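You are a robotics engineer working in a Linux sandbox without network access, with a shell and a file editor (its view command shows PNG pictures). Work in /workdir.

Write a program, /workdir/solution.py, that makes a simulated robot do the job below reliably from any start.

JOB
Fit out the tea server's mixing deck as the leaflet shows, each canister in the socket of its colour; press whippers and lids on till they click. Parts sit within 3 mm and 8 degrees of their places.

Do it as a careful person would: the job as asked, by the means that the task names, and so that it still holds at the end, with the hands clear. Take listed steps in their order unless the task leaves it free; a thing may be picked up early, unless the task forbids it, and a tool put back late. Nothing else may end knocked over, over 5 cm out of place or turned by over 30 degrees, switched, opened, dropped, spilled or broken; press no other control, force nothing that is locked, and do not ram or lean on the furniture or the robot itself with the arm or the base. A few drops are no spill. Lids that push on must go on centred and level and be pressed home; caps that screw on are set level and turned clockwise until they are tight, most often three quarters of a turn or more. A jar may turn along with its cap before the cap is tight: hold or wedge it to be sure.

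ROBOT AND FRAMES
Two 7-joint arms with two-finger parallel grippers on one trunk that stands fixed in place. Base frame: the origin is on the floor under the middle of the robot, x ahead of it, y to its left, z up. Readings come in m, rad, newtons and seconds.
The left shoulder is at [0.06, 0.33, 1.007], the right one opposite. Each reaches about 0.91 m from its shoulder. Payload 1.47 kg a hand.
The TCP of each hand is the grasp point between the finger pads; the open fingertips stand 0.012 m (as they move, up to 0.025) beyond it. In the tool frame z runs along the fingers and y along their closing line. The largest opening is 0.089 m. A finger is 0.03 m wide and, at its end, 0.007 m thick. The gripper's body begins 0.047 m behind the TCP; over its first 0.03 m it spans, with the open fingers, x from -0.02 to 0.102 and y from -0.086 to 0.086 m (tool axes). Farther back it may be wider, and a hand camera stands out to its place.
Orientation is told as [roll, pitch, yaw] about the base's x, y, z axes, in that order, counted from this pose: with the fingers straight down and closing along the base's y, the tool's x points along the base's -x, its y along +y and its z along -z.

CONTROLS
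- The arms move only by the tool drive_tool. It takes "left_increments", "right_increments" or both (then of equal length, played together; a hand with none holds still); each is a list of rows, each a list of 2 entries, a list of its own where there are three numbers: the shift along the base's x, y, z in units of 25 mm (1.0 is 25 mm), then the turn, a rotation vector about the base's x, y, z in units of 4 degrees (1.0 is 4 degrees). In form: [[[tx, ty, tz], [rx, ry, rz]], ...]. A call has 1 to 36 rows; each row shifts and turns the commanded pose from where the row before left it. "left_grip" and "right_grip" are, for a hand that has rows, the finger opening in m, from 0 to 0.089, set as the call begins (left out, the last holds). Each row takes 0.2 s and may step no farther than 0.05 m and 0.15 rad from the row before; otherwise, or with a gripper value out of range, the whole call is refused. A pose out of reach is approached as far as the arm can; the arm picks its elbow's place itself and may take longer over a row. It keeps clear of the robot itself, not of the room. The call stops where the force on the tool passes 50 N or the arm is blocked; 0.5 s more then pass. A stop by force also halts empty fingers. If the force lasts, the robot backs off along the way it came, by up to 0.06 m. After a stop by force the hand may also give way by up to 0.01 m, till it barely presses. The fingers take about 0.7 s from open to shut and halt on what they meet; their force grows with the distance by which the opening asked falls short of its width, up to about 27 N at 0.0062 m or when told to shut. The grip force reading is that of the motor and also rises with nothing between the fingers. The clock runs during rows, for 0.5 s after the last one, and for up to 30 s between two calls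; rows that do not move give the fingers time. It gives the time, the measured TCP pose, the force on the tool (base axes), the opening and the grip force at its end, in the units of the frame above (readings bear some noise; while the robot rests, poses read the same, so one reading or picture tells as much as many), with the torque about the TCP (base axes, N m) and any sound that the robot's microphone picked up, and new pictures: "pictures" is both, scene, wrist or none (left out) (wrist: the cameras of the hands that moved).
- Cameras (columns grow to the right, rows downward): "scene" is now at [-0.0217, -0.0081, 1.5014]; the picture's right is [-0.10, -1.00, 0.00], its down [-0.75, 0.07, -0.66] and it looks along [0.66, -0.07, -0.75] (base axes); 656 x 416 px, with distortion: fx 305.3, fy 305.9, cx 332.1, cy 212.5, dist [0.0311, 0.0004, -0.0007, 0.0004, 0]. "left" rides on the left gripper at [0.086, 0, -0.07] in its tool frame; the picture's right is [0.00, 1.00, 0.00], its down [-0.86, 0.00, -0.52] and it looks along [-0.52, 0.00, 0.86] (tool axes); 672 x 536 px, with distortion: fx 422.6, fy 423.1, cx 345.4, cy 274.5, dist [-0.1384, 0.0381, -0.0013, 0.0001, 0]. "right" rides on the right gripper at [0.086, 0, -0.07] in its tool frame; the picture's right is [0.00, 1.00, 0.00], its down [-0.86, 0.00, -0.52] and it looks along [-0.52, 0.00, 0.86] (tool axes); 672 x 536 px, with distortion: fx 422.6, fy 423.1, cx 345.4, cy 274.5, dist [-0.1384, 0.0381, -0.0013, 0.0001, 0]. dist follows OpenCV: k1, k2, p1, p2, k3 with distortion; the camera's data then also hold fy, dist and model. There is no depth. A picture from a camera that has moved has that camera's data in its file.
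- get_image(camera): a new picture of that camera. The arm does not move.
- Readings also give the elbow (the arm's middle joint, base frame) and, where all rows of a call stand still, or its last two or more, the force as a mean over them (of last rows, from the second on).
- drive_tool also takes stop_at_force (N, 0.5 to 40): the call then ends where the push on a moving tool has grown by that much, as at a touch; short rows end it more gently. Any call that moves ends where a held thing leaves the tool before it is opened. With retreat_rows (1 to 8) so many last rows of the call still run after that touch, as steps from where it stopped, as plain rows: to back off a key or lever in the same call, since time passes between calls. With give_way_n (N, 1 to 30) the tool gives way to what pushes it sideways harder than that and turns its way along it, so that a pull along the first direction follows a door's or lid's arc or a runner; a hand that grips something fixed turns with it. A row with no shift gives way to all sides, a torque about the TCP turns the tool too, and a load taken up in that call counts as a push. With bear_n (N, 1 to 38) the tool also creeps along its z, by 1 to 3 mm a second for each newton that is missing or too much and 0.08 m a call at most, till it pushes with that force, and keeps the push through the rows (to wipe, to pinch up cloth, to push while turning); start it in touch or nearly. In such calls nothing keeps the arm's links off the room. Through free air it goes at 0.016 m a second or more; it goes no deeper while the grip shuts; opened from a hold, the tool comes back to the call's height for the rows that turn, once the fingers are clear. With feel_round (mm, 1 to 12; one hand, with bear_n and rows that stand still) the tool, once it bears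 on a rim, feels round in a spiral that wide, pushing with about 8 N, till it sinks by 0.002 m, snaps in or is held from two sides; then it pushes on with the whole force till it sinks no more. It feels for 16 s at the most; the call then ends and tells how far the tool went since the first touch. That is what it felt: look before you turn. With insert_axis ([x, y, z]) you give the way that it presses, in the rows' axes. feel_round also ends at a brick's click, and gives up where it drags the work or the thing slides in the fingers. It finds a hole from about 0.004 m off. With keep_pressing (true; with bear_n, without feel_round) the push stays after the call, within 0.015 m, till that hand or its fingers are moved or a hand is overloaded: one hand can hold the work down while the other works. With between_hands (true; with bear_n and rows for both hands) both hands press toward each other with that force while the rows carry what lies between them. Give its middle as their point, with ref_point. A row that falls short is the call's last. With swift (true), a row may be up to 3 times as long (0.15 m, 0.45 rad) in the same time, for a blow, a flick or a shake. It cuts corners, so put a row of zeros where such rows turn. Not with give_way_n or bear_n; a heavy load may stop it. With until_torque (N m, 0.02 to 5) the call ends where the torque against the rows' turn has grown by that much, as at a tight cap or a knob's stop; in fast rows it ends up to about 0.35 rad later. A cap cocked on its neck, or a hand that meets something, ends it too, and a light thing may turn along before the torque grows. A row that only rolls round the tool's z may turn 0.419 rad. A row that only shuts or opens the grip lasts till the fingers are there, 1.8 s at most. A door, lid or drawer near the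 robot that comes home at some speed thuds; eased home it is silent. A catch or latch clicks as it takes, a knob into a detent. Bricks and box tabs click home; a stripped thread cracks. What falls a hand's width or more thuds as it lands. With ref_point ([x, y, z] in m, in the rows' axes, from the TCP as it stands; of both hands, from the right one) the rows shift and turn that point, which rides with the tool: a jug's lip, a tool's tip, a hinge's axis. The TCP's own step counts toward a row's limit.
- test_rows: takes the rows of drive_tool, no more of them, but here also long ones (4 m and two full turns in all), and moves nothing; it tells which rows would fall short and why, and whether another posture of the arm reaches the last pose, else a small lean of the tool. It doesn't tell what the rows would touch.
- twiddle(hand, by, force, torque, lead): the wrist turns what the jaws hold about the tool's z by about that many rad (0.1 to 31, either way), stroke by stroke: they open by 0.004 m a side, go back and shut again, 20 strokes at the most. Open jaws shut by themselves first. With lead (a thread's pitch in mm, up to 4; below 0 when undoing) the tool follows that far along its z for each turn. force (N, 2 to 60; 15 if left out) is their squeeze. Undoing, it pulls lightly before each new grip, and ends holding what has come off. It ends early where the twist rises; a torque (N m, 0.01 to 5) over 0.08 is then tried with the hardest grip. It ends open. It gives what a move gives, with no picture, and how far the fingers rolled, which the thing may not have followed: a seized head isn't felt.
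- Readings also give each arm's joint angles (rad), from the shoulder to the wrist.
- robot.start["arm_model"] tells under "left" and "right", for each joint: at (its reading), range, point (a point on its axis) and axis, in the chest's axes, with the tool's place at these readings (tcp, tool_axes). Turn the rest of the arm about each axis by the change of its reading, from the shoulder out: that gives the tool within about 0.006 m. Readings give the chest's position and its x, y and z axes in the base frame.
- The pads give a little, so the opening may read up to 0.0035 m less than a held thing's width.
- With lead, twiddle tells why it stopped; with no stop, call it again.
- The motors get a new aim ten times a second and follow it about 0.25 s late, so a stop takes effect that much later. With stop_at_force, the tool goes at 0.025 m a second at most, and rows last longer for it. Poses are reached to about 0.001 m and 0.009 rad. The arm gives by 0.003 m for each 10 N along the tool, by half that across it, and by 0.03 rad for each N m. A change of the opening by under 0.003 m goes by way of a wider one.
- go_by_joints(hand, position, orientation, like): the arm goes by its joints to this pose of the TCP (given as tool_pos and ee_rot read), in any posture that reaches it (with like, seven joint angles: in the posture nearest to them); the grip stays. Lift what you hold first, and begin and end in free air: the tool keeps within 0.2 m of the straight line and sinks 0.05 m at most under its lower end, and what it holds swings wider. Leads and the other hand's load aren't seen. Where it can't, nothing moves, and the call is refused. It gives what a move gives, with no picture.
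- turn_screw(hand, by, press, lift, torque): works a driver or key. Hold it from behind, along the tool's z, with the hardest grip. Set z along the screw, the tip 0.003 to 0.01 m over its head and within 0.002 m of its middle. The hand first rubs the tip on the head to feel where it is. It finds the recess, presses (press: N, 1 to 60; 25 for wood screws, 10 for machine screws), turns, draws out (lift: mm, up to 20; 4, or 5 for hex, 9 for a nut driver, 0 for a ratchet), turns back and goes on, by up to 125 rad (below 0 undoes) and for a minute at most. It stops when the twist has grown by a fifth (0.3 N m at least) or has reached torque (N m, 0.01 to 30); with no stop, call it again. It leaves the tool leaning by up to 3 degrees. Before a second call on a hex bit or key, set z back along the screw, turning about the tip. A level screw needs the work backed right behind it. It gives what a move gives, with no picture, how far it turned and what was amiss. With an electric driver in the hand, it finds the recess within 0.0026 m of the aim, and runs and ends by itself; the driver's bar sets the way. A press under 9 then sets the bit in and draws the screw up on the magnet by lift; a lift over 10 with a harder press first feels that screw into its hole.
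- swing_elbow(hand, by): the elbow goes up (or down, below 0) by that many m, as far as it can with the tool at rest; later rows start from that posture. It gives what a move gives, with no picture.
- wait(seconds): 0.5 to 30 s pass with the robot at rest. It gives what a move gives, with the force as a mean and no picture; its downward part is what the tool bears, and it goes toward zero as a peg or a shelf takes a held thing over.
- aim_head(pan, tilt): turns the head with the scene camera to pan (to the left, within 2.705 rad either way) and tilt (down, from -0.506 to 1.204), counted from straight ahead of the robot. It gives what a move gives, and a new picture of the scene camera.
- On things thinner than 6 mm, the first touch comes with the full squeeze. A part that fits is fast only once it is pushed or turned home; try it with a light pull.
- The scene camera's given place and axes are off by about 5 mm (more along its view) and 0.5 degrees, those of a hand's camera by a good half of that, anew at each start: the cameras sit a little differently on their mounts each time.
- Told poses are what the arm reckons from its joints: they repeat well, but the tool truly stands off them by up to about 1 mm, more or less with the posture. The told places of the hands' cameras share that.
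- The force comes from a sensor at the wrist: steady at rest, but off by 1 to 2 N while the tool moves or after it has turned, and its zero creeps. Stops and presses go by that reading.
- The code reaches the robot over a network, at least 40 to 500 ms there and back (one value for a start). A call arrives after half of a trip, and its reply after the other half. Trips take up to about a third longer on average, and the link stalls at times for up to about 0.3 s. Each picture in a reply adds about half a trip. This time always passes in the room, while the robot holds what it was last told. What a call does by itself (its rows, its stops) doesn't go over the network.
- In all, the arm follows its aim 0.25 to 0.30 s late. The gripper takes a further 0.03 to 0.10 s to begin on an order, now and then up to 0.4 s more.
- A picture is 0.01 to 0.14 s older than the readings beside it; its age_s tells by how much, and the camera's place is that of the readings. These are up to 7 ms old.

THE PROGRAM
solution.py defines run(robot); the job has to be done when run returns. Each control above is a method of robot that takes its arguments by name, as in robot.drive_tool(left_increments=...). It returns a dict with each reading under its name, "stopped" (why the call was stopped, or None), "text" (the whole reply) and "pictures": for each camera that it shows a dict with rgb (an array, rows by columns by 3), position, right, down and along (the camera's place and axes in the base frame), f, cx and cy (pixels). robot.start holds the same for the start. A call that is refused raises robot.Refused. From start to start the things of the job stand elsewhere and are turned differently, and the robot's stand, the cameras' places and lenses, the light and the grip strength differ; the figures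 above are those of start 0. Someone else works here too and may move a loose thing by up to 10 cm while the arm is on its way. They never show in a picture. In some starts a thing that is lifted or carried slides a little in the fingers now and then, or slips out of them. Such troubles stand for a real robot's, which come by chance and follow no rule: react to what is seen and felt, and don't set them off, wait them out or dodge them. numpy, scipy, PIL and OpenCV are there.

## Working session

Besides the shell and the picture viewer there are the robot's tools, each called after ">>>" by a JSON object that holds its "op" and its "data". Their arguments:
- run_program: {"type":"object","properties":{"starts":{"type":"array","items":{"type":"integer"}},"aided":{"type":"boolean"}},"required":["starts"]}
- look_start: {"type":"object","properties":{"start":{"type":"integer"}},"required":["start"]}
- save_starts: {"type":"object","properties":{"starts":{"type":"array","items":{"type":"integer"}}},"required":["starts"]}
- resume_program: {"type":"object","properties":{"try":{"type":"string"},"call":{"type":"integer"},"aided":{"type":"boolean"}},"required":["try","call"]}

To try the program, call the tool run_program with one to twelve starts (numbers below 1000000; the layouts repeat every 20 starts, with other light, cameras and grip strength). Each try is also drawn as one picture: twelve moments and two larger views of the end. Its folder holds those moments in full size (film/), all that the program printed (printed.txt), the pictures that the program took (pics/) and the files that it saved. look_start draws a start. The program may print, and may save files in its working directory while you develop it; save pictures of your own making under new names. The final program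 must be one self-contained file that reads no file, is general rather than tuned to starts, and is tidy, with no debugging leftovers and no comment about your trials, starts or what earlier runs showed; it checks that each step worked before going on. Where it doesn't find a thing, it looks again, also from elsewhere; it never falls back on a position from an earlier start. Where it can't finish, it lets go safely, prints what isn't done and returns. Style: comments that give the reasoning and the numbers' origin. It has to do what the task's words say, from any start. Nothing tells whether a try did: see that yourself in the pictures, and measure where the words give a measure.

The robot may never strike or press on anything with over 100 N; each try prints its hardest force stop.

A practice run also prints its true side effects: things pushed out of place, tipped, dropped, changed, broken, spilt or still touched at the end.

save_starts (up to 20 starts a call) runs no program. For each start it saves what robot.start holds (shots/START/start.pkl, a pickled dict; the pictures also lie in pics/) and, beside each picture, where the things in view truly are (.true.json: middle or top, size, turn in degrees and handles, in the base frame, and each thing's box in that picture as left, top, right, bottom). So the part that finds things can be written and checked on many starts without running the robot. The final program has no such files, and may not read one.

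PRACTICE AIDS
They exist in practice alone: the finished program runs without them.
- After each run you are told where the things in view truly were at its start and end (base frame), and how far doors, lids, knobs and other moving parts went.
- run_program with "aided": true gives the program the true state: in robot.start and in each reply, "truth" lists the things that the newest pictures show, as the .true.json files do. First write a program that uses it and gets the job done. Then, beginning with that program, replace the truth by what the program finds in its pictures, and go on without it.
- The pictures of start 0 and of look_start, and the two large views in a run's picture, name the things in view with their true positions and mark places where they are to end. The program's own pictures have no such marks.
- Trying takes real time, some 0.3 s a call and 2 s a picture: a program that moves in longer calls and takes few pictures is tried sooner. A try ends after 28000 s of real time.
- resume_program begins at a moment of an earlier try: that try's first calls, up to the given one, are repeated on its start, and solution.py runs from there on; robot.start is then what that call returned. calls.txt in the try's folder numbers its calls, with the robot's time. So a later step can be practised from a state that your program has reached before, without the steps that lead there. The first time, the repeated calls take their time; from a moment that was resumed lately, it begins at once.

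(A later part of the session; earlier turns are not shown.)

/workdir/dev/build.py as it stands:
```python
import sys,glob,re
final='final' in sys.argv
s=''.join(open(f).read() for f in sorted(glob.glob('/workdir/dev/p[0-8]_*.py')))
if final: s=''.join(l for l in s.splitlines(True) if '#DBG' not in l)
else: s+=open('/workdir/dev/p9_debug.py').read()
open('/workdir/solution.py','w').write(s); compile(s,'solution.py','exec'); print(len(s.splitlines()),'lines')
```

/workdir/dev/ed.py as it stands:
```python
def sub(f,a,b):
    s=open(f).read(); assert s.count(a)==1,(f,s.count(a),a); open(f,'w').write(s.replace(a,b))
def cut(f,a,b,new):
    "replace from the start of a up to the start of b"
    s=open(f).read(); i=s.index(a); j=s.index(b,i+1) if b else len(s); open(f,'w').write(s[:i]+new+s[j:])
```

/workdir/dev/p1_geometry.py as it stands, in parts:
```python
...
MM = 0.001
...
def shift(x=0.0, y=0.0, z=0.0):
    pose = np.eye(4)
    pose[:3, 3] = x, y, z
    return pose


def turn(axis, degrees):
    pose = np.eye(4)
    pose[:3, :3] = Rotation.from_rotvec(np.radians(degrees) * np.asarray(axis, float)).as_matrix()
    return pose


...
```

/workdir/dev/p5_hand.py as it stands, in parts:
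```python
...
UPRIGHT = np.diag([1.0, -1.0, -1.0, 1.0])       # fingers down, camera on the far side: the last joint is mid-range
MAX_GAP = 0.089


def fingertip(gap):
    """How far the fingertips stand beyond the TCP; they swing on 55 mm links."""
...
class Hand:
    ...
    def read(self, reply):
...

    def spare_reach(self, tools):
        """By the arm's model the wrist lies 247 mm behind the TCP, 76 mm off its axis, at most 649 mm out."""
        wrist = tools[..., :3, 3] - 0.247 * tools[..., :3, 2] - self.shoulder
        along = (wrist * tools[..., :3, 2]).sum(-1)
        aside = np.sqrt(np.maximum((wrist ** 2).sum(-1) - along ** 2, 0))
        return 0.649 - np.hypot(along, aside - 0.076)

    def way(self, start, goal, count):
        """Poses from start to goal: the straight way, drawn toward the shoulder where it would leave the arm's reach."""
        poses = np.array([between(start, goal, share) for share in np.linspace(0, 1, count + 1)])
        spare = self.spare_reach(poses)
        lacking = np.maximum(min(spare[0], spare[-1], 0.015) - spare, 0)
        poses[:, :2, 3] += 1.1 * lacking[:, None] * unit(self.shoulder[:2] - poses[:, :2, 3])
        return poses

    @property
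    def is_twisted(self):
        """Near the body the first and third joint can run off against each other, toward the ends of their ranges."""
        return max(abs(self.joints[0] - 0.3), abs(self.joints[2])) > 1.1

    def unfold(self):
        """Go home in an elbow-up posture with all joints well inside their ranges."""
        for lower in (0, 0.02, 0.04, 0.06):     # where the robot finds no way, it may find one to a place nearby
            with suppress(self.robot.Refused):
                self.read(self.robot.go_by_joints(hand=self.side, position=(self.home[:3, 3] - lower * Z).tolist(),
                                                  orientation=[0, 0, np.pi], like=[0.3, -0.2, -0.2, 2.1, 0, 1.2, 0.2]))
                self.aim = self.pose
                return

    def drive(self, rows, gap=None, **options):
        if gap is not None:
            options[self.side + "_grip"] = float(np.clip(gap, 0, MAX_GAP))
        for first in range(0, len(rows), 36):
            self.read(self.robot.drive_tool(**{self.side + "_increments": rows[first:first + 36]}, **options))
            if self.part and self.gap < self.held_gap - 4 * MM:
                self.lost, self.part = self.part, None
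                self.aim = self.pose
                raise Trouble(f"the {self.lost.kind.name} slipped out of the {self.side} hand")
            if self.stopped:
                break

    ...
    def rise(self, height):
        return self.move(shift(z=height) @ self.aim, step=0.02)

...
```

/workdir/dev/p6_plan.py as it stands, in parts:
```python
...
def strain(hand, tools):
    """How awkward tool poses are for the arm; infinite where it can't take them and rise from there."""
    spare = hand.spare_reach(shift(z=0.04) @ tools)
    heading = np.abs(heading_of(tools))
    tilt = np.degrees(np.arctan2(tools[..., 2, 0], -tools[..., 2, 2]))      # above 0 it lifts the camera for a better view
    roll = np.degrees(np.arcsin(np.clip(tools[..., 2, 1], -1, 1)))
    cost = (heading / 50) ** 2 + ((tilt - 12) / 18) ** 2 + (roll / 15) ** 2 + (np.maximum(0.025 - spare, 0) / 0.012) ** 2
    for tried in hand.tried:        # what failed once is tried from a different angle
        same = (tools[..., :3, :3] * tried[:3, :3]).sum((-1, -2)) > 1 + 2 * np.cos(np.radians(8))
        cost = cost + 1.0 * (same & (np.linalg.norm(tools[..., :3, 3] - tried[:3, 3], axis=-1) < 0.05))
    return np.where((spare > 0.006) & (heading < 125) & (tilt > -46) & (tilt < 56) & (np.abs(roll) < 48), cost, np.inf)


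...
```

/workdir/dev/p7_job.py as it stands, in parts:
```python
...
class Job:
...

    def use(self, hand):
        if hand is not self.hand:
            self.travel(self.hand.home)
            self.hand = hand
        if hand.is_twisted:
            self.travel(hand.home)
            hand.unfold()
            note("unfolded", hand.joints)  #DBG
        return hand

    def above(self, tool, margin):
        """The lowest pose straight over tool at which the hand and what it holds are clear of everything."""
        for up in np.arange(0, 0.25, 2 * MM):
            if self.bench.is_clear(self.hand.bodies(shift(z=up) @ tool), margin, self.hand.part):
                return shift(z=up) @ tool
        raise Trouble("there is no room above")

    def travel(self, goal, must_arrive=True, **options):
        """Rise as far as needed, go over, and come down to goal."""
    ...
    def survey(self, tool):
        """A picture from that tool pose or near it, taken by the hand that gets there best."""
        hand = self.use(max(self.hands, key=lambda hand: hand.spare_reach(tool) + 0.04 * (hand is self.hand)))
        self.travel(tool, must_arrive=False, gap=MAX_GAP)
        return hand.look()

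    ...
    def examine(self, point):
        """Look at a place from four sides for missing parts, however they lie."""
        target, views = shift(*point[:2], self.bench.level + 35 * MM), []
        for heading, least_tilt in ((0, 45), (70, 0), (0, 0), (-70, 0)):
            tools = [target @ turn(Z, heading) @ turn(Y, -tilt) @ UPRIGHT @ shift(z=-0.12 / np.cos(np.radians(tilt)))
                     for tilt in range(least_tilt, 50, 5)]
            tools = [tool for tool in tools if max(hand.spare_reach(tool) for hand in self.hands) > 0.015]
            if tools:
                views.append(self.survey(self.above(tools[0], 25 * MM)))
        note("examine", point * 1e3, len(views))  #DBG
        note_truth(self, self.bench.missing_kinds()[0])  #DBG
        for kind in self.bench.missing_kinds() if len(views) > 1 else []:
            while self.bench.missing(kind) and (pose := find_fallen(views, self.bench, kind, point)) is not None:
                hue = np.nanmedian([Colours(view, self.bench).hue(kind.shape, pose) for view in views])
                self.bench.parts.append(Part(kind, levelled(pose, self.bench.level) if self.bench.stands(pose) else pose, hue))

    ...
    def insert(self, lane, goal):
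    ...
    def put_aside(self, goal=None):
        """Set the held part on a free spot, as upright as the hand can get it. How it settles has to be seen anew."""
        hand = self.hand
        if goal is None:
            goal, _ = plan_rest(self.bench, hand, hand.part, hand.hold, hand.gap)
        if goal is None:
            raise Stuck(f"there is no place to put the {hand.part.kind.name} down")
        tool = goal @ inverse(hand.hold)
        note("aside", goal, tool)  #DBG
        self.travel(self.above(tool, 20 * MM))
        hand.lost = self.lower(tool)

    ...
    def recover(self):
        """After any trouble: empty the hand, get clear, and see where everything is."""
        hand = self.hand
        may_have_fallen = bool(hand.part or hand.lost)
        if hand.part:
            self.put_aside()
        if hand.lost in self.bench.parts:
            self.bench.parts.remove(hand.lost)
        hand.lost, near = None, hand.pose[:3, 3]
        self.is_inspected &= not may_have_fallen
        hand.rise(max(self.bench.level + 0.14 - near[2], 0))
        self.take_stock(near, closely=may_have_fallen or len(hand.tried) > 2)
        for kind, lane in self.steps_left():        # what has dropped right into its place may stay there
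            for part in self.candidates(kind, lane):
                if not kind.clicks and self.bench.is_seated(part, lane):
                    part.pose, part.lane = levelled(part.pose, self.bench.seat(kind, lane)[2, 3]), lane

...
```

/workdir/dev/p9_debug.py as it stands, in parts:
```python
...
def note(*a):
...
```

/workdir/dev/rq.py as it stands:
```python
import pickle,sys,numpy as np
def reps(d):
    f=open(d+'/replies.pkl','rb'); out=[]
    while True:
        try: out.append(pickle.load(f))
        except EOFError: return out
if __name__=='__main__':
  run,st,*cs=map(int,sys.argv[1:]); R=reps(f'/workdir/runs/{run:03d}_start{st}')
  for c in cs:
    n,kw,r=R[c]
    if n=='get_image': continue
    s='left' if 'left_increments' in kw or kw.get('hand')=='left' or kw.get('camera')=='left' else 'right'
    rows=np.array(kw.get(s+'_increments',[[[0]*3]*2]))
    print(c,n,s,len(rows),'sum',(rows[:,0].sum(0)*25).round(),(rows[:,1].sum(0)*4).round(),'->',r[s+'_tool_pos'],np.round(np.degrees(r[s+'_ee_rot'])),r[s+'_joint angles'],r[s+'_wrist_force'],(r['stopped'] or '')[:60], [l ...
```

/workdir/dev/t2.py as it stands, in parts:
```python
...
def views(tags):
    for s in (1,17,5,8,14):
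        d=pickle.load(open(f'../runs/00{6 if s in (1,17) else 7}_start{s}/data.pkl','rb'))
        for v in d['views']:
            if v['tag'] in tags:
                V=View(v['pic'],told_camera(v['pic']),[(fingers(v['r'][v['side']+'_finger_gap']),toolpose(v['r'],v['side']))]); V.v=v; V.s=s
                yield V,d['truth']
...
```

```bash
cd /workdir && for s in 40 41; do echo "# $s"; grep -E "STAGED|TROUBLE|TRUE|fallen|rescue|!! .*(thud|force)" runs/018_start$s/log.txt | cut -c1-190; done; echo "# 42"; awk '/STAGED/{f=1} f' runs/018_start42/log.txt | head -30 | cut -c1-200; echo "# 43"; grep -E "STAGED|TROUBLE|TRUE|!!" runs/018_start43/log.txt | cut -c1-190 | head
```

```text
# 40
 82  173 !! snap stopped in row 11 (right hand): the force on the tool changed by as much as was asked; the commanded pose now lies on the row's line, as far along as the tool g
 94  196 !! snap stopped in row 11 (right hand): the force on the tool changed by as much as was asked; the commanded pose now lies on the row's line, as far along as the tool g
106  219 !! snap stopped in row 11 (right hand): the force on the tool changed by as much as was asked; the commanded pose now lies on the row's line, as far along as the tool g
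116  240 STAGED flip funnel <592.0 -210.6 913.3 y-89.9 l67.9> <592.0 -180.1 921.1 y-91.5 l102.2>
117  242 !! thud 
119  244 TROUBLE the funnel slipped out of the right hand
132  274 TRUE [0.58, -0.157, 0.76] y89 t0 z[0.75, 0.77] [0.667, -0.284, 0.76] y0 t0 z[0.75, 0.77] [0.667, -0.366, 0.76] y0 t0 z[0.75, 0.77]
132  274 fallen funnel 0.99 0.88 173.95 <579.6 -157.1 748.8 y-154.3 l0.4> [579.6 -157.1 758.7]
228  475 STAGED flip lid <559.6 186.3 939.8 y91.8 l68.0> <559.7 153.2 938.3 y-94.0 l77.2>
231  479 TROUBLE the lid slipped out of the left hand
246  517 TRUE [0.73, 0.138, 0.758] y0 t0 z[0.75, 0.766] [0.56, 0.127, 0.758] y-90 t0 z[0.75, 0.766] [0.73, 0.302, 0.758] y0 t0 z[0.75, 0.766]
246  517 fallen lid 0.96 0.80 166.33 <559.6 126.0 750.3 y-90.0 l1.0> [559.4 126.0 758.2]
280  617 TROUBLE the lid does not go in
297  653 TRUE [0.73, 0.138, 0.758] y0 t0 z[0.75, 0.766] [0.738, -0.107, 0.854] y180 t0 z[0.846, 0.862] [0.594, 0.223, 0.758] y0 t0 z[0.75, 0.766]
297  653 fallen lid 0.96 0.81 163.28 <593.4 222.6 749.7 y0.1 l0.3> [593.5 222.6 757.6]
# 41
 80  193 !! snap stopped in row 11 (right hand): the force on the tool changed by as much as was asked; the commanded pose now lies on the row's line, as far along as the tool g
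 92  219 !! snap stopped in row 11 (right hand): the force on the tool changed by as much as was asked; the commanded pose now lies on the row's line, as far along as the tool g
104  245 !! snap stopped in row 11 (right hand): the force on the tool changed by as much as was asked; the commanded pose now lies on the row's line, as far along as the tool g
140  321 STAGED flip funnel <584.5 -194.1 893.6 y-89.5 l67.9> <584.5 -164.1 901.1 y-89.1 l102.1>
141  322 !! thud 
143  325 TROUBLE the funnel slipped out of the right hand
156  359 TRUE [0.656, 0.063, 0.808] y-2 t0 z[0.798, 0.818] [0.654, -0.016, 0.808] y-2 t0 z[0.798, 0.818] [0.579, -0.142, 0.766] y56 t18 z[0.745, 0.787]
156  359 fallen funnel 0.98 0.89 166.55 <581.9 -140.2 757.1 y-150.2 l18.2> [579.0 -141.4 766.5]
156  359 == rescue funnel left 5.56 72.00 <580 -142 780 h8 t18> <587 -195 778 h-30 t10> <586.0 -194.7 754.1 y172.8 l10.0>
180  436 TRUE [0.656, 0.063, 0.808] y-2 t0 z[0.798, 0.818] [0.654, -0.016, 0.808] y-2 t0 z[0.798, 0.818] [0.587, -0.195, 0.76] y22 t0 z[0.75, 0.77]
180  436 fallen funnel 0.99 0.88 173.82 <586.4 -194.1 750.6 y51.4 l0.3> [586.5 -194.1 760.5]
215  524 STAGED canister 15 24 False
219  533 TROUBLE the canister slipped out of the left hand
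230  556 TRUE [0.594, 0.236, 0.791] y-1 t0 z[0.75, 0.832] [0.67, 0.156, 0.809] y97 t90 z[0.75, 0.869] [0.706, -0.094, 0.811] y-1 t0 z[0.77, 0.852]
230  556 fallen canister 0.90 0.57 0.00 <685.7 117.8 786.5 y6.9 l90.2> [669.5 156.4 808.9]
238  604 TRUE [0.594, 0.236, 0.791] y-1 t0 z[0.75, 0.832] [0.67, 0.156, 0.809] y97 t90 z[0.75, 0.869] [0.706, -0.094, 0.811] y-1 t0 z[0.77, 0.852]
238  604 fallen canister 0.88 0.62 0.00 <685.5 117.8 786.1 y6.8 l90.1> [669.5 156.5 808.7]
248  660 TRUE [0.594, 0.236, 0.791] y-1 t0 z[0.75, 0.832] [0.67, 0.156, 0.809] y97 t90 z[0.75, 0.869] [0.706, -0.094, 0.811] y-1 t0 z[0.77, 0.852]
248  660 fallen canister 0.41 0.73 -0.00 <698.9 151.9 737.9 y99.4 l22.5> [688.5 121.8 773.1]
258  718 TRUE [0.594, 0.236, 0.791] y-1 t0 z[0.75, 0.832] [0.67, 0.156, 0.809] y97 t90 z[0.75, 0.869] [0.706, -0.094, 0.811] y-1 t0 z[0.77, 0.852]
258  718 fallen canister 0.90 0.53 153.01 <685.6 117.8 786.2 y7.2 l89.9> [669.5 156.3 808.8]
258  718 fallen lid 0.97 0.60 124.21 <737.5 159.9 749.4 y-4.5 l1.9> [737.3 160.0 757.3]
258  718 == rescue canister left 53.61 66.00 <670.0 117.3 817.4 y-97.4 l140.9> <621 -240 814 h-15 t30> <622.8 -240.3 779.1 y-178.5 l90.0>
281  809 TRUE [0.594, 0.236, 0.791] y-1 t0 z[0.75, 0.832] [0.585, -0.23, 0.804] y165 t90 z[0.75, 0.859] [0.706, -0.094, 0.811] y-1 t0 z[0.77, 0.852]
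281  809 fallen canister 0.86 0.62 140.11 <622.8 -239.7 778.5 y152.1 l89.7> [584.1 -229.2 803.9]
281  809 == rescue canister left 22.54 66.00 <569 -225 793 h-15 t50> <584 -243 812 h90 t30> <583.9 -247.7 755.1 y-90.0 l10.0>
303  898 TRUE [0.594, 0.236, 0.791] y-1 t0 z[0.75, 0.832] [0.585, -0.219, 0.791] y270 t0 z[0.75, 0.832] [0.706, -0.094, 0.811] y-1 t0 z[0.77, 0.852]
303  898 fallen canister 0.98 0.82 262.09 <583.7 -244.1 750.3 y-90.2 l0.2> [583.9 -218.9 790.6]
369 1090 STAGED flip lid <658.2 200.7 893.7 y90.0 l68.2> <658.2 170.0 901.7 y-89.5 l101.8>
370 1091 !! thud 
372 1094 TROUBLE the lid slipped out of the left hand
385 1126 TRUE [0.732, -0.094, 0.854] y-1 t0 z[0.846, 0.862] [0.733, -0.016, 0.854] y-1 t0 z[0.846, 0.862] [0.655, 0.137, 0.758] y269 t0 z[0.75, 0.766]
385 1126 fallen lid 0.91 0.78 143.92 <654.3 136.9 749.5 y-91.3 l0.7> [654.3 136.9 757.5]
396 1187 !! snap stopped in row 6 (left hand): the force on the tool changed by as much as was asked; the commanded pose now lies on the row's line, as far along as the tool got
# 42
 78  145 STAGED whipper 11 15 False
 82  152 TROUBLE the whipper slipped out of the right hand
 89  163 unfolded [0.312, -0.37, -0.602, 2.155, -0.215, 1.306, -0.201]
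 95  173 examine [665.0 8.2 893.6] 4
 95  173 TRUE [0.711, -0.005, 0.783] y23 t111 z[0.757, 0.809] [0.728, -0.28, 0.769] y-1 t0 z[0.75, 0.789] [0.727, -0.362, 0.769] y-1 t0 z[0.75, 0.789]
 95  173 fallen whipper 0.90 0.96 88.83 <693 -0 789 h161 t70> [710.0 -5.5 782.1]
 95  173 == rescue whipper right 71.57 31.00 <715 -9 808 h-19 t10> <551 -236 792 h-120 t30> <558.6 -222.5 765.8 y-115.4 l90.0>
 97  190 resight 0.90 0.95 [0.3 -0.6 0.2 -1.8]
 99  194 resight 0.94 0.95 [0.0 -0.0 -0.0 -3.0]
100  195 grip 12.80 [0.0 -0.1 -0.1]
100  195 aside <558.6 -222.5 765.8 y-115.4 l90.0> <551 -235 792 h-120 t30>
107  212 find whipper 0.67 [552.2 -230.6 773.3] 0.64 1.00 0.68 <548.3 -230.3 750.0 y-0.0 l0.1>
109  220 unfolded [0.298, -0.375, -0.588, 2.168, -0.213, 1.293, -0.195]
115  233 unfolded [0.309, -0.374, -0.6, 2.161, -0.213, 1.3, -0.204]
119  238 examine [552.2 -230.6 773.3] 4
119  238 TRUE [0.549, -0.239, 0.761] y-74 t105 z[0.737, 0.785] [0.728, -0.28, 0.769] y-1 t0 z[0.75, 0.789] [0.727, -0.362, 0.769] y-1 t0 z[0.75, 0.789]
119  238 fallen whipper 0.91 0.97 90.02 <557.1 -222.2 765.6 y58.7 l105.3> [548.6 -238.6 760.6]
119  238 == rescue whipper right 30.39 31.00 <540 -254 781 h63 t55> <569 -239 790 h0 t35> <553.9 -239.0 754.0 y-180.0 l15.0>
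121  257 resight 0.86 1.00 [0.4 -0.3 -0.4 -3.6]
123  261 resight 0.86 0.94 [-0.0 0.0 0.9 -1.2]
124  262 grip 12.80 [0.2 -0.1 0.1]
124  262 aside <553.9 -239.0 754.0 y-180.0 l15.0> <568 -239 790 h0 t35>
125  267 TROUBLE the right hand did not get there (out of reach)
125  267 aside <553.8 -240.4 754.1 y165.0 l15.1> <567 -244 790 h-15 t35>
126  268 TROUBLE the right hand did not get there (out of reach)
126  268 aside <553.8 -237.8 754.1 y-165.0 l15.1> <567 -234 790 h15 t35>
127  270 TROUBLE the right hand did not get there (out of reach)
127  270 aside <553.8 -237.8 754.1 y-165.0 l15.1> <567 -234 790 h15 t35>
128  271 TROUBLE the right hand did not get there (out of reach)
128  271 aside <553.8 -237.8 754.1 y-165.0 l15.1> <567 -234 790 h15 t35>
# 43
 52  130 STAGED flip bowl <546.0 -215.2 923.3 y-89.4 l68.2> <546.0 -181.6 932.2 y-45.3 l101.7>
 53  131 !! thud 
 54  133 !! thud, thud 
 55  134 TROUBLE the bowl slipped out of the right hand
 66  158 TRUE [0.645, 0.074, 0.787] y-2 t0 z[0.77, 0.804] [-0.346, -0.231, 0.017] y182 t0 z[0.0, 0.034] [0.557, -0.338, 0.767] y-2 t0 z[0.75, 0.784]
 76  211 TRUE [0.645, 0.074, 0.787] y-2 t0 z[0.77, 0.804] [-0.346, -0.231, 0.017] y182 t0 z[0.0, 0.034] [0.557, -0.338, 0.767] y-2 t0 z[0.75, 0.784]
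103  322 TRUE [0.645, 0.074, 0.787] y-2 t0 z[0.77, 0.804] [-0.346, -0.231, 0.017] y182 t0 z[0.0, 0.034] [0.557, -0.338, 0.767] y-2 t0 z[0.75, 0.784]
111  370 TRUE [0.645, 0.074, 0.787] y-2 t0 z[0.77, 0.804] [-0.346, -0.231, 0.017] y182 t0 z[0.0, 0.034] [0.557, -0.338, 0.767] y-2 t0 z[0.75, 0.784]
120  422 TRUE [0.645, 0.074, 0.787] y-2 t0 z[0.77, 0.804] [-0.346, -0.231, 0.017] y182 t0 z[0.0, 0.034] [0.557, -0.338, 0.767] y-2 t0 z[0.75, 0.784]
131  482 TRUE [0.645, 0.074, 0.787] y-2 t0 z[0.77, 0.804] [-0.346, -0.231, 0.017] y182 t0 z[0.0, 0.034] [0.557, -0.338, 0.767] y-2 t0 z[0.75, 0.784]
```

```bash
cd /workdir && python3 dev/rq.py 18 42 119 120 122 124 125 126 127 128 129 | cut -c1-260; awk '$1>=246 && $1<=312' runs/018_start40/log.txt | cut -c1-170
```

```text
120 drive_tool right 27 sum [-13. -23. -77.] [ -4. -44. 133.] -> [0.5391, -0.2544, 0.8268] [   2.   55. -116.] [-0.646, 0.712, 0.304, 2.07, -1.861, -0.808, 0.494] [-0.2, -0.2, 0.6]  []
122 drive_tool right 12 sum [  1.  -1. -47.] [ 0. -0. -0.] -> [0.5403, -0.2543, 0.7796] [   2.   55. -116.] [-0.653, 0.848, 0.3, 2.046, -1.808, -0.768, 0.36] [0.2, -0.1, -0.1]  []
124 drive_tool right 1 sum [0 0 0] [0 0 0] -> [0.5403, -0.2544, 0.7797] [   2.   55. -116.] [-0.653, 0.846, 0.3, 2.046, -1.808, -0.768, 0.36] [0.2, -0.1, 0.1]  []
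125 drive_tool right 25 sum [27. 15. 32.] [-44.  74. -63.] -> [0.5589, -0.2423, 0.8111] [   0.  -16. -167.] [0.279, 1.367, -0.59, 0.457, -2.615, -1.672, 2.944] [0.0, 0.2, -0.5]  ['right hand out of reach, approached as far as the arm can: row 21 (row 21: joint
126 drive_tool right 7 sum [ 8. -2. -1.] [  1.  18. -28.] -> [0.5584, -0.2427, 0.811] [   0.  -17. -168.] [0.278, 1.36, -0.578, 0.469, -2.623, -1.669, 2.958] [0.3, 0.4, -0.1]  ['right hand out of reach, approached as far as the arm can: row 1 (row 1: joint 6 a
127 drive_tool right 4 sum [ 9.  8. -1.] [-4. 18.  3.] -> [0.5574, -0.2427, 0.8109] [   0.  -17. -168.] [0.278, 1.354, -0.56, 0.478, -2.639, -1.667, 2.958] [0.1, 0.4, -0.2]  ['right hand out of reach, approached as far as the arm can: row 1 (row 1: joint 6 at 
128 drive_tool right 4 sum [10.  8. -1.] [-4. 18.  3.] -> [0.5562, -0.2424, 0.811] [   0.  -17. -168.] [0.293, 1.325, -0.555, 0.543, -2.649, -1.639, 2.946] [0.2, 0.3, -0.1]  ['right hand out of reach, approached as far as the arm can: row 1 (row 1: joint 6 at 
129 drive_tool right 4 sum [11.  8. -1.] [-4. 18.  3.] -> [0.556, -0.2429, 0.8104] [   0.  -17. -168.] [0.269, 1.36, -0.536, 0.464, -2.66, -1.674, 2.967] [0.0, 0.4, -0.4]  ['right hand out of reach, approached as far as the arm can: row 1 (row 1: joint 6, 7 at
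246  517 examine [559.8 125.9 749.8] 4
246  517 TRUE [0.73, 0.138, 0.758] y0 t0 z[0.75, 0.766] [0.56, 0.127, 0.758] y-90 t0 z[0.75, 0.766] [0.73, 0.302, 0.758] y0 t0 z[0.75, 0.766]
246  517 fallen lid 0.96 0.80 166.33 <559.6 126.0 750.3 y-90.0 l1.0> [559.4 126.0 758.2]
248  551 inspect deck 0.88 0.39 [0.4 0.1 -1.6 4.4 0.1 1.5]
248  551 inspect funnel 2 0.96 0.74 0 [-0.2 -0.1 -0.4]
248  551 inspect funnel 1 0.90 0.77 0 [-0.2 -0.1 -0.6]
248  551 inspect canister 1 0.95 0.73 -0.22 [-0.2 -0.0 0.4]
248  551 inspect canister 2 0.97 0.64 -0.05 [-0.0 -0.3 -0.8]
248  551 inspect canister 0 0.98 0.63 -0.17 [0.2 -0.1 -0.1]
248  551 inspect funnel 0 0.97 0.74 0 [-0.0 -0.1 -0.2]
248  551 == lid 2 right 4.19 70.00 <560 124 782 h90 t10> <736 -108 878 h0 t10>
251  561 resight 1.00 0.85 [-0.6 0.6 -0.3 0.5]
253  564 resight 1.00 0.85 [-0.1 0.2 -0.6 0.5]
254  568 grip 48.00 [0.0 0.3 -0.6]
256  573 hold 0.97 0.73 [-0.4 1.0 0.7 -1.8 0.7 3.6]
256  573 seat 1.00 0.83 [-1.5 0.8 0.3 -3.2]
258  580 !! snap 
258  580 push 6 [-0.3 -1.0 -1.0] [-0.9 -0.6 3.4] ['snap']
262  584 check 1.00 0.85 [-0.1 0.3 -0.8 0.7 0.0 0.5]
262  584 == lid 1 left 1.76 70.00 <727 301 783 h-0 t20> <735 -30 879 h-0 t20>
265  591 resight 0.99 0.85 [-0.2 0.7 0.1 -1.6]
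267  594 resight 0.99 0.85 [-0.4 -0.1 -0.5 -0.3]
268  597 grip 48.00 [0.2 0.3 0.1]
270  603 hold 0.96 0.73 [-0.7 0.9 0.4 -0.1 -0.3 -1.7]
270  603 seat 0.99 0.82 [-0.7 -0.8 0.7 -2.6]
274  608 hold 0.97 0.72 [0.7 0.3 -0.3 -0.4 -0.1 -3.1]
274  608 seat 0.98 0.82 [0.2 -0.0 0.8 -1.8]
278  613 hold 0.96 0.74 [0.6 -0.9 -0.1 -0.8 0.2 0.8]
278  613 seat 1.00 0.82 [0.3 0.3 0.8 0.5]
280  617 TROUBLE the lid does not go in
280  617 aside <592.9 221.9 749.8 y0.0 l0.0> <590 222 783 h-0 t20>
287  634 unfolded [0.307, -0.372, -0.597, 2.161, -0.216, 1.304, -0.199]
289  637 find lid 0.70 [593.5 223.4 759.4] 1.00 1.00 1.00 <593.4 223.0 751.9 y0.3 l0.0>
297  653 examine [593.4 223.0 749.8] 4
297  653 TRUE [0.73, 0.138, 0.758] y0 t0 z[0.75, 0.766] [0.738, -0.107, 0.854] y180 t0 z[0.846, 0.862] [0.594, 0.223, 0.758] y0 t0 z[0.75, 0.766]
297  653 fallen lid 0.96 0.81 163.28 <593.4 222.6 749.7 y0.1 l0.3> [593.5 222.6 757.6]
299  687 inspect deck 0.90 0.39 [-0.3 -0.5 -1.0 -2.9 -1.3 -4.3]
299  687 inspect funnel 2 0.97 0.72 0 [0.4 0.5 -0.3]
299  687 inspect funnel 1 0.93 0.77 0 [0.1 0.5 -0.7]
299  687 inspect canister 1 0.94 0.73 0.03 [0.4 1.3 0.4]
299  687 inspect canister 0 0.95 0.69 -0.02 [-0.2 0.9 -0.1]
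299  687 inspect funnel 0 0.97 0.74 0 [-0.2 0.5 -0.2]
299  687 == lid 1 right 1.97 70.00 <591 223 783 h0 t25> <734 -30 879 h-0 t25>
302  697 resight 1.00 0.85 [0.1 0.5 -0.5 -0.5]
304  700 resight 1.00 0.85 [-0.0 -0.1 -0.6 -0.6]
305  702 grip 48.00 [-0.6 -0.4 0.0]
307  708 hold 0.88 0.74 [-0.2 -0.4 0.5 -0.3 -0.0 -1.2]
307  708 seat 0.96 0.81 [-0.5 0.0 0.4 -2.0]
309  714 !! snap 
309  714 push 6 [0.2 0.1 -0.7] [-1.9 -1.6 3.3] ['snap']
```

```bash
cd /workdir && python3 dev/rq.py 18 40 269 271 272 273 275 276 277 279 280 | cut -c1-300; python3 - <<'E'
import sys; sys.path.insert(0,'/workdir/dev')
from rq import reps
R=reps('/workdir/runs/018_start40')
print(R[271][2]['text'][:1500])
R=reps('/workdir/runs/018_start42')
print(R[125][2]['text'][:1800])
E
```

```text
269 drive_tool left 20 sum [ -62. -332.  114.] [-0.  0.  0.] -> [0.6662, -0.029, 0.8983] [   0.   20. -180.] [3.063, -0.991, -2.03, 1.326, -1.201, 1.175, 1.127] [0.0, 0.1, -0.4]  []
271 drive_tool left 17 sum [70.  0. -8.] [ 0.  0. -0.] -> [0.6976, -0.0289, 0.898] [   0.   20. -180.] [3.065, -1.342, -1.585, 1.14, -1.663, 1.482, 1.072] [-0.2, -0.6, -0.2]  ['left hand out of reach, approached as far as the arm can: row 7 (row 7: joint 1 at its end (1 is at the shoulder); short by
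272 drive_tool left 1 sum [0. 0. 0.] [0. 0. 0.] -> [0.6977, -0.0289, 0.8981] [   0.   20. -180.] [3.065, -1.34, -1.587, 1.138, -1.662, 1.482, 1.07] [0.1, -0.3, 0.0]  []
273 drive_tool left 2 sum [-32.  -1.  -0.] [ 0.  0. -0.] -> [0.6652, -0.0301, 0.8976] [   0.   20. -180.] [2.983, -1.318, -1.574, 1.314, -1.646, 1.491, 1.169] [0.1, -0.5, -0.3]  []
275 drive_tool left 17 sum [70.  0. -9.] [ 0.  0. -0.] -> [0.6966, -0.0293, 0.8976] [  0.  20. 180.] [3.061, -1.335, -1.595, 1.143, -1.651, 1.475, 1.066] [0.2, -0.1, 0.3]  ['left hand out of reach, approached as far as the arm can: row 7 (row 7: joint 1 at its end (1 is at the shoulder); short by 0.
276 drive_tool left 1 sum [0. 0. 0.] [0. 0. 0.] -> [0.6967, -0.0292, 0.8977] [  0.  20. 180.] [3.063, -1.335, -1.595, 1.143, -1.651, 1.475, 1.066] [0.0, -0.2, -0.1]  []
277 drive_tool left 2 sum [-32.  -1.  -0.] [ 0. -0.  0.] -> [0.6651, -0.0303, 0.897] [  0.  20. 180.] [2.981, -1.312, -1.583, 1.318, -1.637, 1.482, 1.161] [0.1, -0.2, -0.3]  []
279 drive_tool left 17 sum [70. -0. -9.] [0. 0. 0.] -> [0.697, -0.0294, 0.8975] [  0.  20. 180.] [3.063, -1.33, -1.606, 1.141, -1.641, 1.468, 1.065] [-0.5, 0.2, -0.3]  ['left hand out of reach, approached as far as the arm can: row 7 (row 7: joint 1 at its end (1 is at the shoulder); short by 0.003 
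280 drive_tool left 1 sum [0. 0. 0.] [0. 0. 0.] -> [0.6973, -0.029, 0.8974] [  0.  20. 180.] [3.063, -1.33, -1.606, 1.141, -1.641, 1.468, 1.065] [-0.4, 0.5, -0.4]  []
time_s: 605.5
left_tool_pos: [0.6976, -0.0289, 0.898]
left_ee_rot: [0.002, 0.351, -3.14]
left_wrist_force: [-0.2, -0.6, -0.2]
left_ft_torque: [0.09, -0.02, 0.03]
left_finger_gap: 0.048
left_grip_force: 27.8
left_joint angles: [3.065, -1.342, -1.585, 1.14, -1.663, 1.482, 1.072]
left_elbow: [0.349, 0.3, 1.073]
left hand out of reach, approached as far as the arm can: row 7 (row 7: joint 1 at its end (1 is at the shoulder); short by 0.003 m and 0.0 rad)
right_tool_pos: [0.4192, -0.4788, 1.0294]
right_ee_rot: [-0.004, 0.0, -3.14]
right_wrist_force: [0.0, -0.2, -0.4]
right_ft_torque: [0.04, -0.01, -0.01]
right_finger_gap: 0.0541
right_grip_force: 0.0
right_joint angles: [0.599, -0.476, -0.82, 2.155, -0.349, 1.34, -0.08]
right_elbow: [-0.0031, -0.4199, 1.2841]
left joints allow a turn about the tool's z of: [4.014, -1.92]
chest position: [-0.0001, 0.0001, 1.007]
chest axes: [[1.0, 0.0, 0.0], [0.0, 1.0, 0.0], [0.0, 0.0, 1.0]]
head pan, tilt: [0.002, 0.848]
stops so far: 1
time_s: 267.3
left_tool_pos: [0.4206, 0.4782, 1.0302]
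left_ee_rot: [-0.002, 0.005, 3.131]
left_wrist_force: [-0.4, 5.2, -0.3]
left_ft_torque: [-0.55, -0.14, 0.08]
left_finger_gap: 0.0889
left_grip_force: 0.1
left_joint angles: [0.199, -0.356, -0.506, 2.168, -0.176, 1.286, -0.241]
left_elbow: [0.007, 0.3668, 1.2979]
right_tool_pos: [0.5589, -0.2423, 0.8111]
right_ee_rot: [0.004, -0.286, -2.915]
right_wrist_force: [0.0, 0.2, -0.5]
right_ft_torque: [-0.06, 0.02, -0.02]
right_finger_gap: 0.0128
right_grip_force: 17.7
right_joint angles: [0.279, 1.367, -0.59, 0.457, -2.615, -1.672, 2.944]
right_elbow: [0.3519, -0.2758, 1.024]
right hand out of reach, approached as far as the arm can: row 21 (row 21: joint 6 at its end (1 is at the shoulder); short by 0.003 m and 0.052 rad)
right joints allow a turn about the tool's z of: [0.175, -6.109]
chest position: [0.0, -0.0001, 1.0071]
chest axes: [[1.0, 0.0, 0.0], [0.0, 1.0, 0.0], [0.0, 0.0, 1.0]]
head pan, tilt: [0.0, 0.85]
```

```bash
cd /workdir && python3 dev/rq.py 18 40 232 233 235 237 239 241 243 245 247 249 263 264 266 | cut -c1-200; python3 - <<'E'
import sys,glob,numpy as np; sys.path.insert(0,'/workdir/dev')
from rq import reps
from scipy.spatial.transform import Rotation
def swivel(r,s):
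    S=np.array([.06,.33 if s=='left' else -.33,1.007]); E=np.array(r[s+'_elbow'])-S
    z=-Rotation.from_euler('xyz',r[s+'_ee_rot']).as_matrix()[:,2]
    W=np.array(r[s+'_tool_pos'])-.247*z-S; a=W/np.linalg.norm(W)
    side=np.cross([0,0,1],a); side/=np.linalg.norm(side); up=np.cross(a,side)
    return np.degrees(np.arctan2(E@side*(1 if s=='left' else -1),E@up))
for d in sorted(glob.glob('runs/013_*')):
    R=reps(d); rows=[]
    for i,(n,kw,r) in enumerate(R):
        if n=='drive_tool':
            s='left' if 'left_increments' in kw else 'right'
            rows.append(r[s+'_joint angles']+[swivel(r,s)])
    rows=np.array(rows); print(d); print(' min',rows.min(0).round(2)); print(' 5% ',np.percentile(rows,5,axis=0).round(2)); print(' 95%',np.percentile(rows,95,axis=0).round(2)); print(' max',rows.max(0).round(2))
E
```

```text
232 drive_tool left 1 sum [0. 0. 0.] [0. 0. 0.] -> [0.5591, 0.186, 0.9888] [-178.   68.  -88.] [-0.571, 1.33, 0.724, 1.344, -2.009, -1.511, 0.737] [-0.1, 0.0, -0.2]  []
233 drive_tool left 26 sum [-45.   0.  -9.] [54. 55. 90.] -> [0.5153, 0.1869, 0.9805] [  -0.   27. -180.] [-1.632, -0.806, 1.395, 1.916, -2.126, -1.03, 2.644] [-0.2, 1.5, -1.3]  []
235 drive_tool left 8 sum [-94. 292.  50.] [-0. 27. -0.] -> [0.4209, 0.4784, 1.0319] [  0.  -0. 180.] [-2.562, -0.62, 1.628, 1.63, -2.522, -1.491, 2.162] [-0.3, 1.8, -1.1]  []
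237 drive_tool left 10 sum [  19. -352. -126.] [ -0. -45.  -0.] -> [0.4392, 0.1261, 0.9037] [ -0.  45. 180.] [-0.517, -0.552, 1.045, 2.798, -0.73, -0.063, 1.368] [0.4, 1.1, -0.3]  []
239 drive_tool left 17 sum [120.  -0.   0.] [-24.  35.  70.] -> [0.5599, 0.1267, 0.904] [   0.    0. -110.] [-0.461, 0.469, 0.979, 1.845, -0.452, 1.061, 1.911] [-0.3, 1.4, -0.9]  []
241 drive_tool left 10 sum [-0. -0.  0.] [  0.   0. -70.] -> [0.5595, 0.1262, 0.9043] [  0.   0. 180.] [-0.613, 0.63, 1.21, 1.827, -0.646, 1.147, 0.815] [-0.2, 1.6, -1.4]  []
243 drive_tool left 10 sum [-140.  353.  125.] [0. 0. 0.] -> [0.4191, 0.4792, 1.0292] [  0.   0. 180.] [-2.082, 0.86, 2.114, 2.119, -0.705, 1.559, 0.237] [0.0, 1.5, -1.3]  []
245 drive_tool left 11 sum [ 140. -352. -125.] [ -0.   0. -70.] -> [0.5593, 0.1264, 0.9043] [  0.  -0. 110.] [0.641, 0.304, -0.281, 1.85, 0.099, 1.007, -0.902] [-0.1, 1.6, -1.1]  []
247 drive_tool left 15 sum [  10. -156.   60.] [-16. -23.  70.] -> [0.5702, -0.0296, 0.9652] [   0.   30. -180.] [1.178, 0.302, -0.536, 1.88, -0.309, 0.606, 0.918] [0.0, 1.7, -1.1]  []
249 drive_tool left 14 sum [-150.  508.   65.] [ 0. 30. -0.] -> [0.4206, 0.4786, 1.0302] [  0.   0. 180.] [0.829, -0.616, -0.958, 2.135, -0.494, 1.414, 0.051] [0.1, 1.2, -1.2]  []
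263 drive_tool right 13 sum [-314. -372.  130.] [ 0. 10.  0.] -> [0.4191, -0.4785, 1.0289] [  -0.    0. -180.] [0.599, -0.48, -0.82, 2.157, -0.349, 1.339, -0.08] [0.3, 0.0, -0.1]  []
264 drive_tool left 11 sum [ 307. -178. -216.] [  0. -20.   0.] -> [0.7275, 0.3014, 0.8139] [   0.   20. -180.] [2.576, -0.812, -2.407, 1.663, -0.895, 0.621, 0.599] [-0.1, 1.4, -0.9]  []
266 drive_tool left 8 sum [ -0.   1. -31.] [ 0. -0. -0.] -> [0.7276, 0.3023, 0.7826] [   0.   20. -180.] [2.601, -0.866, -2.449, 1.656, -0.951, 0.574, 0.639] [-0.1, 0.3, 0.1]  []
runs/013_start20
 min [ -0.24  -0.25  -0.4    0.83  -0.59  -0.04  -1.38 -11.19]
 5%  [-0.01  0.16 -0.23  0.95 -0.44  0.37 -1.22 -8.81]
 95% [ 0.72  1.04  0.64  2.18  0.18  1.19  0.92 32.98]
 max [ 0.97  1.08  0.66  2.21  0.28  1.28  1.45 33.81]
runs/013_start21
 min [ -0.22  -0.25  -0.44   0.91  -0.58   0.07  -1.44 -11.19]
 5%  [ -0.02   0.18  -0.24   0.96  -0.3    0.36  -1.27 -10.46]
 95% [ 0.75  1.    0.58  2.19  0.18  1.18  0.86 28.89]
 max [ 1.04  1.05  0.6   2.23  0.28  1.27  1.46 29.51]
runs/013_start22
 min [ -2.31  -0.59  -0.54   0.86  -1.78  -0.44  -1.25 -29.74]
 5%  [ -0.39  -0.13  -0.34   0.94  -0.79   0.27  -1.04 -11.87]
 95% [ 0.74  1.05  1.    2.23  0.2   1.39  1.82 34.66]
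 max [ 1.04  1.25  2.22  2.94  0.53  1.73  2.18 57.18]
runs/013_start23
 min [ -0.21  -0.25  -0.42   0.84  -0.55   0.09  -1.5  -11.4 ]
 5%  [-0.02  0.19 -0.24  0.92 -0.25  0.39 -1.32 -8.87]
 95% [ 0.75  1.01  0.55  2.15  0.18  1.19  0.94 26.67]
 max [ 1.04  1.04  0.56  2.26  0.29  1.28  1.44 27.45]
runs/013_start24
 min [ -0.55  -0.52  -1.91   0.81  -0.68  -0.3   -1.37 -21.25]
 5%  [ 0.06 -0.24 -0.23  0.96 -0.4   0.34 -0.76 -7.25]
 95% [ 0.75  0.98  0.46  2.21  0.13  1.26  0.89 21.94]
 max [ 2.21  1.07  0.65  3.    0.17  1.33  1.46 28.26]
runs/013_start25
 min [ -0.42  -0.48  -1.88   0.74  -0.56  -0.3   -1.5  -14.73]
 5%  [ 0.   -0.24 -0.25  0.96 -0.34  0.38 -0.74 -6.83]
 95% [ 0.72  1.01  0.48  2.26  0.15  1.26  0.83 24.39]
 max [ 2.12  1.04  0.53  3.05  0.18  1.34  1.47 28.05]
```

```bash
cd /workdir && python3 - <<'E'
import sys,glob,numpy as np; sys.path.insert(0,'/workdir/dev')
from rq import reps
from scipy.spatial.transform import Rotation
unit=lambda v:v/np.linalg.norm(v)
rows=[]
for d in sorted(glob.glob('runs/013_*')):
    for i,(n,kw,r) in enumerate(reps(d)):
        if n=='drive_tool':
            s='left' if 'left_increments' in kw else 'right'; j=r[s+'_joint angles']
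            S=np.array([.06,.33 if s=='left' else -.33,1.007]); z=-Rotation.from_euler('xyz',r[s+'_ee_rot']).as_matrix()[:,2]
            W=np.array(r[s+'_tool_pos'])-.247*z-S; W-=.076*unit(W-(W@z)*z); D=np.linalg.norm(W)
            p=np.arccos(np.clip((.351**2+D*D-.298**2)/(2*.351*D),-1,1))-np.arcsin(W[2]/D)+np.radians(12.7)
            perp=-(np.sin(p)*unit(W[:2])@z[:2]+np.cos(p)*z[2])
            rows.append((perp,np.sin(j[5])*np.cos(j[4]),j[2],j[4],*r[s+'_tool_pos'],np.degrees(np.arccos(-z[2]))))
rows=np.array(rows); ok=abs(rows[:,2])<.3
print(np.std((rows[:,0]-rows[:,1])[ok]),np.mean((rows[:,0]-rows[:,1])[ok]),np.percentile(rows[:,0],[0,1,2,5,10,25,50]).round(2))
np.set_printoptions(suppress=True,precision=2,linewidth=150); print(rows[np.argsort(rows[:,0])[:40:2]])
E
```

```text
0.011570531890049777 -0.003915386946339888 [-0.34  0.05  0.09  0.35  0.4   0.54  0.7 ]
[[-0.34 -0.33  0.59 -0.28  0.51  0.31  0.91 44.81]
 [-0.29 -0.27  0.48 -0.47  0.44 -0.28  0.91 44.81]
 [-0.25 -0.04 -0.15 -1.77  0.5   0.17  0.9  45.21]
 [-0.18 -0.02 -0.13 -1.63  0.5   0.13  0.9  45.09]
 [-0.06 -0.03 -0.19 -0.44  0.72  0.22  0.78 34.78]
 [ 0.04  0.04 -0.07  0.07  0.69 -0.08  0.88 37.82]
 [ 0.07  0.07 -0.18 -0.13  0.71  0.22  0.78 29.97]
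 [ 0.07  0.07 -0.09 -0.04  0.7  -0.05  0.88 38.1 ]
 [ 0.08  0.08 -0.1  -0.06  0.69 -0.04  0.89 37.99]
 [ 0.08  0.09 -0.07 -0.23  0.73  0.23  0.78 29.91]
 [ 0.08  0.13  0.24 -0.92  0.72  0.22  0.78 29.91]
 [ 0.1   0.1  -0.13 -0.11  0.61  0.27  0.82 25.1 ]
 [ 0.1   0.11 -0.11 -0.17  0.69  0.01  0.88 37.82]
 [ 0.13  0.14 -0.1  -0.25  0.7  -0.01  0.88 38.22]
 [ 0.13  0.14 -0.17 -0.13  0.71  0.22  0.82 29.91]
 [ 0.14  0.15 -0.05 -0.23  0.73  0.23  0.82 30.02]
 [ 0.17  0.18 -0.12 -0.3   0.69 -0.04  0.88 37.82]
 [ 0.22  0.21 -0.13  0.09  0.72  0.27  0.78 24.69]
 [ 0.23  0.23 -0.12  0.01  0.6   0.3   0.82 20.  ]
 [ 0.24  0.24 -0.04 -0.07  0.73  0.24  0.78 24.69]]
```

```bash
cd /workdir/dev && cat > /tmp/e3.py <<'E'
import sys; sys.path.insert(0,'/workdir/dev')
from ed import *
cut('p5_hand.py','    def spare_reach(self','    def way(self','''    def wrist(self, tools):
        """From the shoulder to the wrist, which by the arm's model lies 247 mm behind the TCP and 76 mm off its axis."""
        along = tools[..., :3, 2]
        behind = tools[..., :3, 3] - 0.247 * along - self.shoulder
        return behind - 0.076 * unit(behind - along * (behind * along).sum(-1, keepdims=True))

    def spare_reach(self, tools):
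        return UPPER_ARM + FOREARM - np.linalg.norm(self.wrist(tools), axis=-1)

    def wrist_bend(self, tools):
        """The sine of the angle by which the tool points below the forearm's axis. Passing 0, the wrist may flip over."""
        wrist = self.wrist(tools)
        length = np.linalg.norm(wrist, axis=-1)
        # With the elbow up; the forearm's axis is 0.22 rad steeper than the line from elbow to wrist.
        at_wrist = np.arccos(np.minimum((FOREARM ** 2 + length ** 2 - UPPER_ARM ** 2) / (2 * FOREARM * length), 1))
        pitch = at_wrist - np.arcsin(wrist[..., 2] / length) + 0.22
        return -np.sin(pitch) * (unit(wrist[..., :2]) * tools[..., :2, 2]).sum(-1) - np.cos(pitch) * tools[..., 2, 2]

    def ease(self, tool):
        """How well a pose suits the arm, counted like spare reach."""
        return min(self.spare_reach(tool), (self.wrist_bend(tool) - 0.1) / 2)

''')
cut('p5_hand.py','    @property\n    def is_twisted','    def drive(self','''    @property
    def twist(self):
        """With the elbow up the third and fifth joint read about 0. Once they run off, other joints soon reach their ends."""
        return max(abs(self.joints[2]), abs(self.joints[4]))

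    def unfold(self):
        """Go home with the elbow up and all joints well inside their ranges."""
        for lower in (0, 0.02, 0.04, 0.06):     # where the robot finds no way, it may find one to a place nearby
            with suppress(self.robot.Refused):
                self.read(self.robot.go_by_joints(hand=self.side, position=(self.home[:3, 3] - lower * Z).tolist(),
                                                  orientation=[0, 0, np.pi], like=[-0.4, -0.2, 0, 2.2, 0, 1.3, -0.4]))
                self.aim = self.pose
                return

''')
sub('p5_hand.py','MAX_GAP = 0.089\n','MAX_GAP = 0.089\nUPPER_ARM, FOREARM = 0.298, 0.351\nMOST_TWIST = 0.9        # rad; plain picking and placing keeps within 0.7\n')
sub('p6_plan.py','''    cost = (heading / 50) ** 2 + ((tilt - 12) / 18) ** 2 + (roll / 15) ** 2 + (np.maximum(0.025 - spare, 0) / 0.012) ** 2
''','''    cost = ((heading / 50) ** 2 + ((tilt - 12) / 18) ** 2 + (roll / 15) ** 2
            + (np.maximum(0.025 - spare, 0) / 0.012) ** 2 + (np.maximum(0.15 - hand.wrist_bend(tools), 0) / 0.15) ** 2)
''')
cut('p7_job.py','    def use(self, hand):','    def above(self','''    def park(self):
        """Bring the hand home, in the posture from which it reaches out best."""
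        hand = self.hand
        if hand.twist > MOST_TWIST:     # a joint at its end would turn the tool off its way, so it first gets well clear
            hand.rise(max(self.bench.level + 0.23 - hand.pose[2, 3], 0))
        self.travel(hand.home, must_arrive=False)
        if hand.twist > 0.25:
            note("unfold", hand.joints)  #DBG
            hand.unfold()
            note("unfolded", hand.joints)  #DBG

    def use(self, hand):
        if hand is not self.hand or hand.twist > MOST_TWIST:
            self.park()
        self.hand = hand
        return hand

''')
sub('p7_job.py','key=lambda hand: hand.spare_reach(tool) + 0.04','key=lambda hand: hand.ease(tool) + 0.04')
cut('p7_job.py','        for heading, least_tilt in','        note("examine"','''        for heading, tilts in ((0, range(45, 10, -5)), (70, range(0, 50, 5)), (0, range(0, 30, 5)), (-70, range(0, 50, 5))):
            tools = [target @ turn(Z, heading) @ turn(Y, -tilt) @ UPRIGHT @ shift(z=-0.12 / np.cos(np.radians(tilt)))
                     for tilt in tilts]
            tools = [tool for tool in tools if max(hand.ease(tool) for hand in self.hands) > 0.015]
            if tools:
                views.append(self.survey(self.above(tools[0], 25 * MM)))
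''')
sub('p7_job.py','''        note("aside", goal, tool)  #DBG
''','''        hand.tried.append(tool)
        note("aside", goal, tool)  #DBG
''')
sub('p7_job.py','''        if hand.part:
            self.put_aside()
        if hand.lost in''','''        if hand.part:
            self.use(hand)
            self.put_aside()
        if hand.lost in''')
E
python3 /tmp/e3.py && python3 build.py && grep -n "hand.home" p7_job.py && python3 - <<'E'
import sys; sys.path.insert(0,'/workdir/dev'); sys.argv=['x']
from t24 import *
H=[Hand(R,'left'),Hand(R,'right')]
for x in (.53,.6,.68,.76,.84):
  row=[]
  for y in (-.42,-.33,-.2,-.1,0):
    target=shift(x,y,.785); o=''
    for heading, tilts in ((0, range(45, 10, -5)), (70, range(0, 50, 5)), (0, range(0, 30, 5)), (-70, range(0, 50, 5))):
        T=[(t,target @ turn(Z, heading) @ turn(Y, -t) @ UPRIGHT @ shift(z=-0.12 / np.cos(np.radians(t)))) for t in tilts]
        T=[(t,max(H,key=lambda h:h.ease(p)).side[0]) for t,p in T if max(h.ease(p) for h in H)>.015]
        o+=f'{T[0][0]:2d}{T[0][1]} ' if T else '--- '
    row.append(o)
  print(x,' | '.join(row))
E
```

```text
1896 lines
21:        """Bring the hand home, in the posture from which it reaches out best."""
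25:        self.travel(hand.home, must_arrive=False)
79:            self.travel(self.hand.home)
98:                self.travel(self.hand.home)
465:        hand.rise(max(hand.home[2, 3] - hand.pose[2, 3], 0))
466:        hand.move(hand.home)
0.53 30r  0r  0r  0r  | 45l  0r  0r  0r  | 45l  0r  0r  0r  | 45l  0r  0r  0r  | 40l  0l  0l  0l 
0.6 30r  0r  0r  0r  | 45l  0r  0r  0r  | 45l  0r  0r  0r  | 45l  0r  0r  0r  | 35l  0l  0l  0l 
0.68 30r  0r  0r  0r  | 30r  0r  0r  0r  | 45l  0r  0r  0r  | 45l  0r  0r  0r  | 40l  5r  5l  5l 
0.76 30r 15r  5r  5r  | 30r  5r  5r  5r  | 45l 10r  5r 40l  | 45l 15r 10r 30l  | 40l 20r 15l 20l 
0.84 35r --- 15r 45r  | 35r --- 15r ---  | 35r 40r 15r ---  | 45l 40r 20r 45l  | 45l 40r --- 40l 
```

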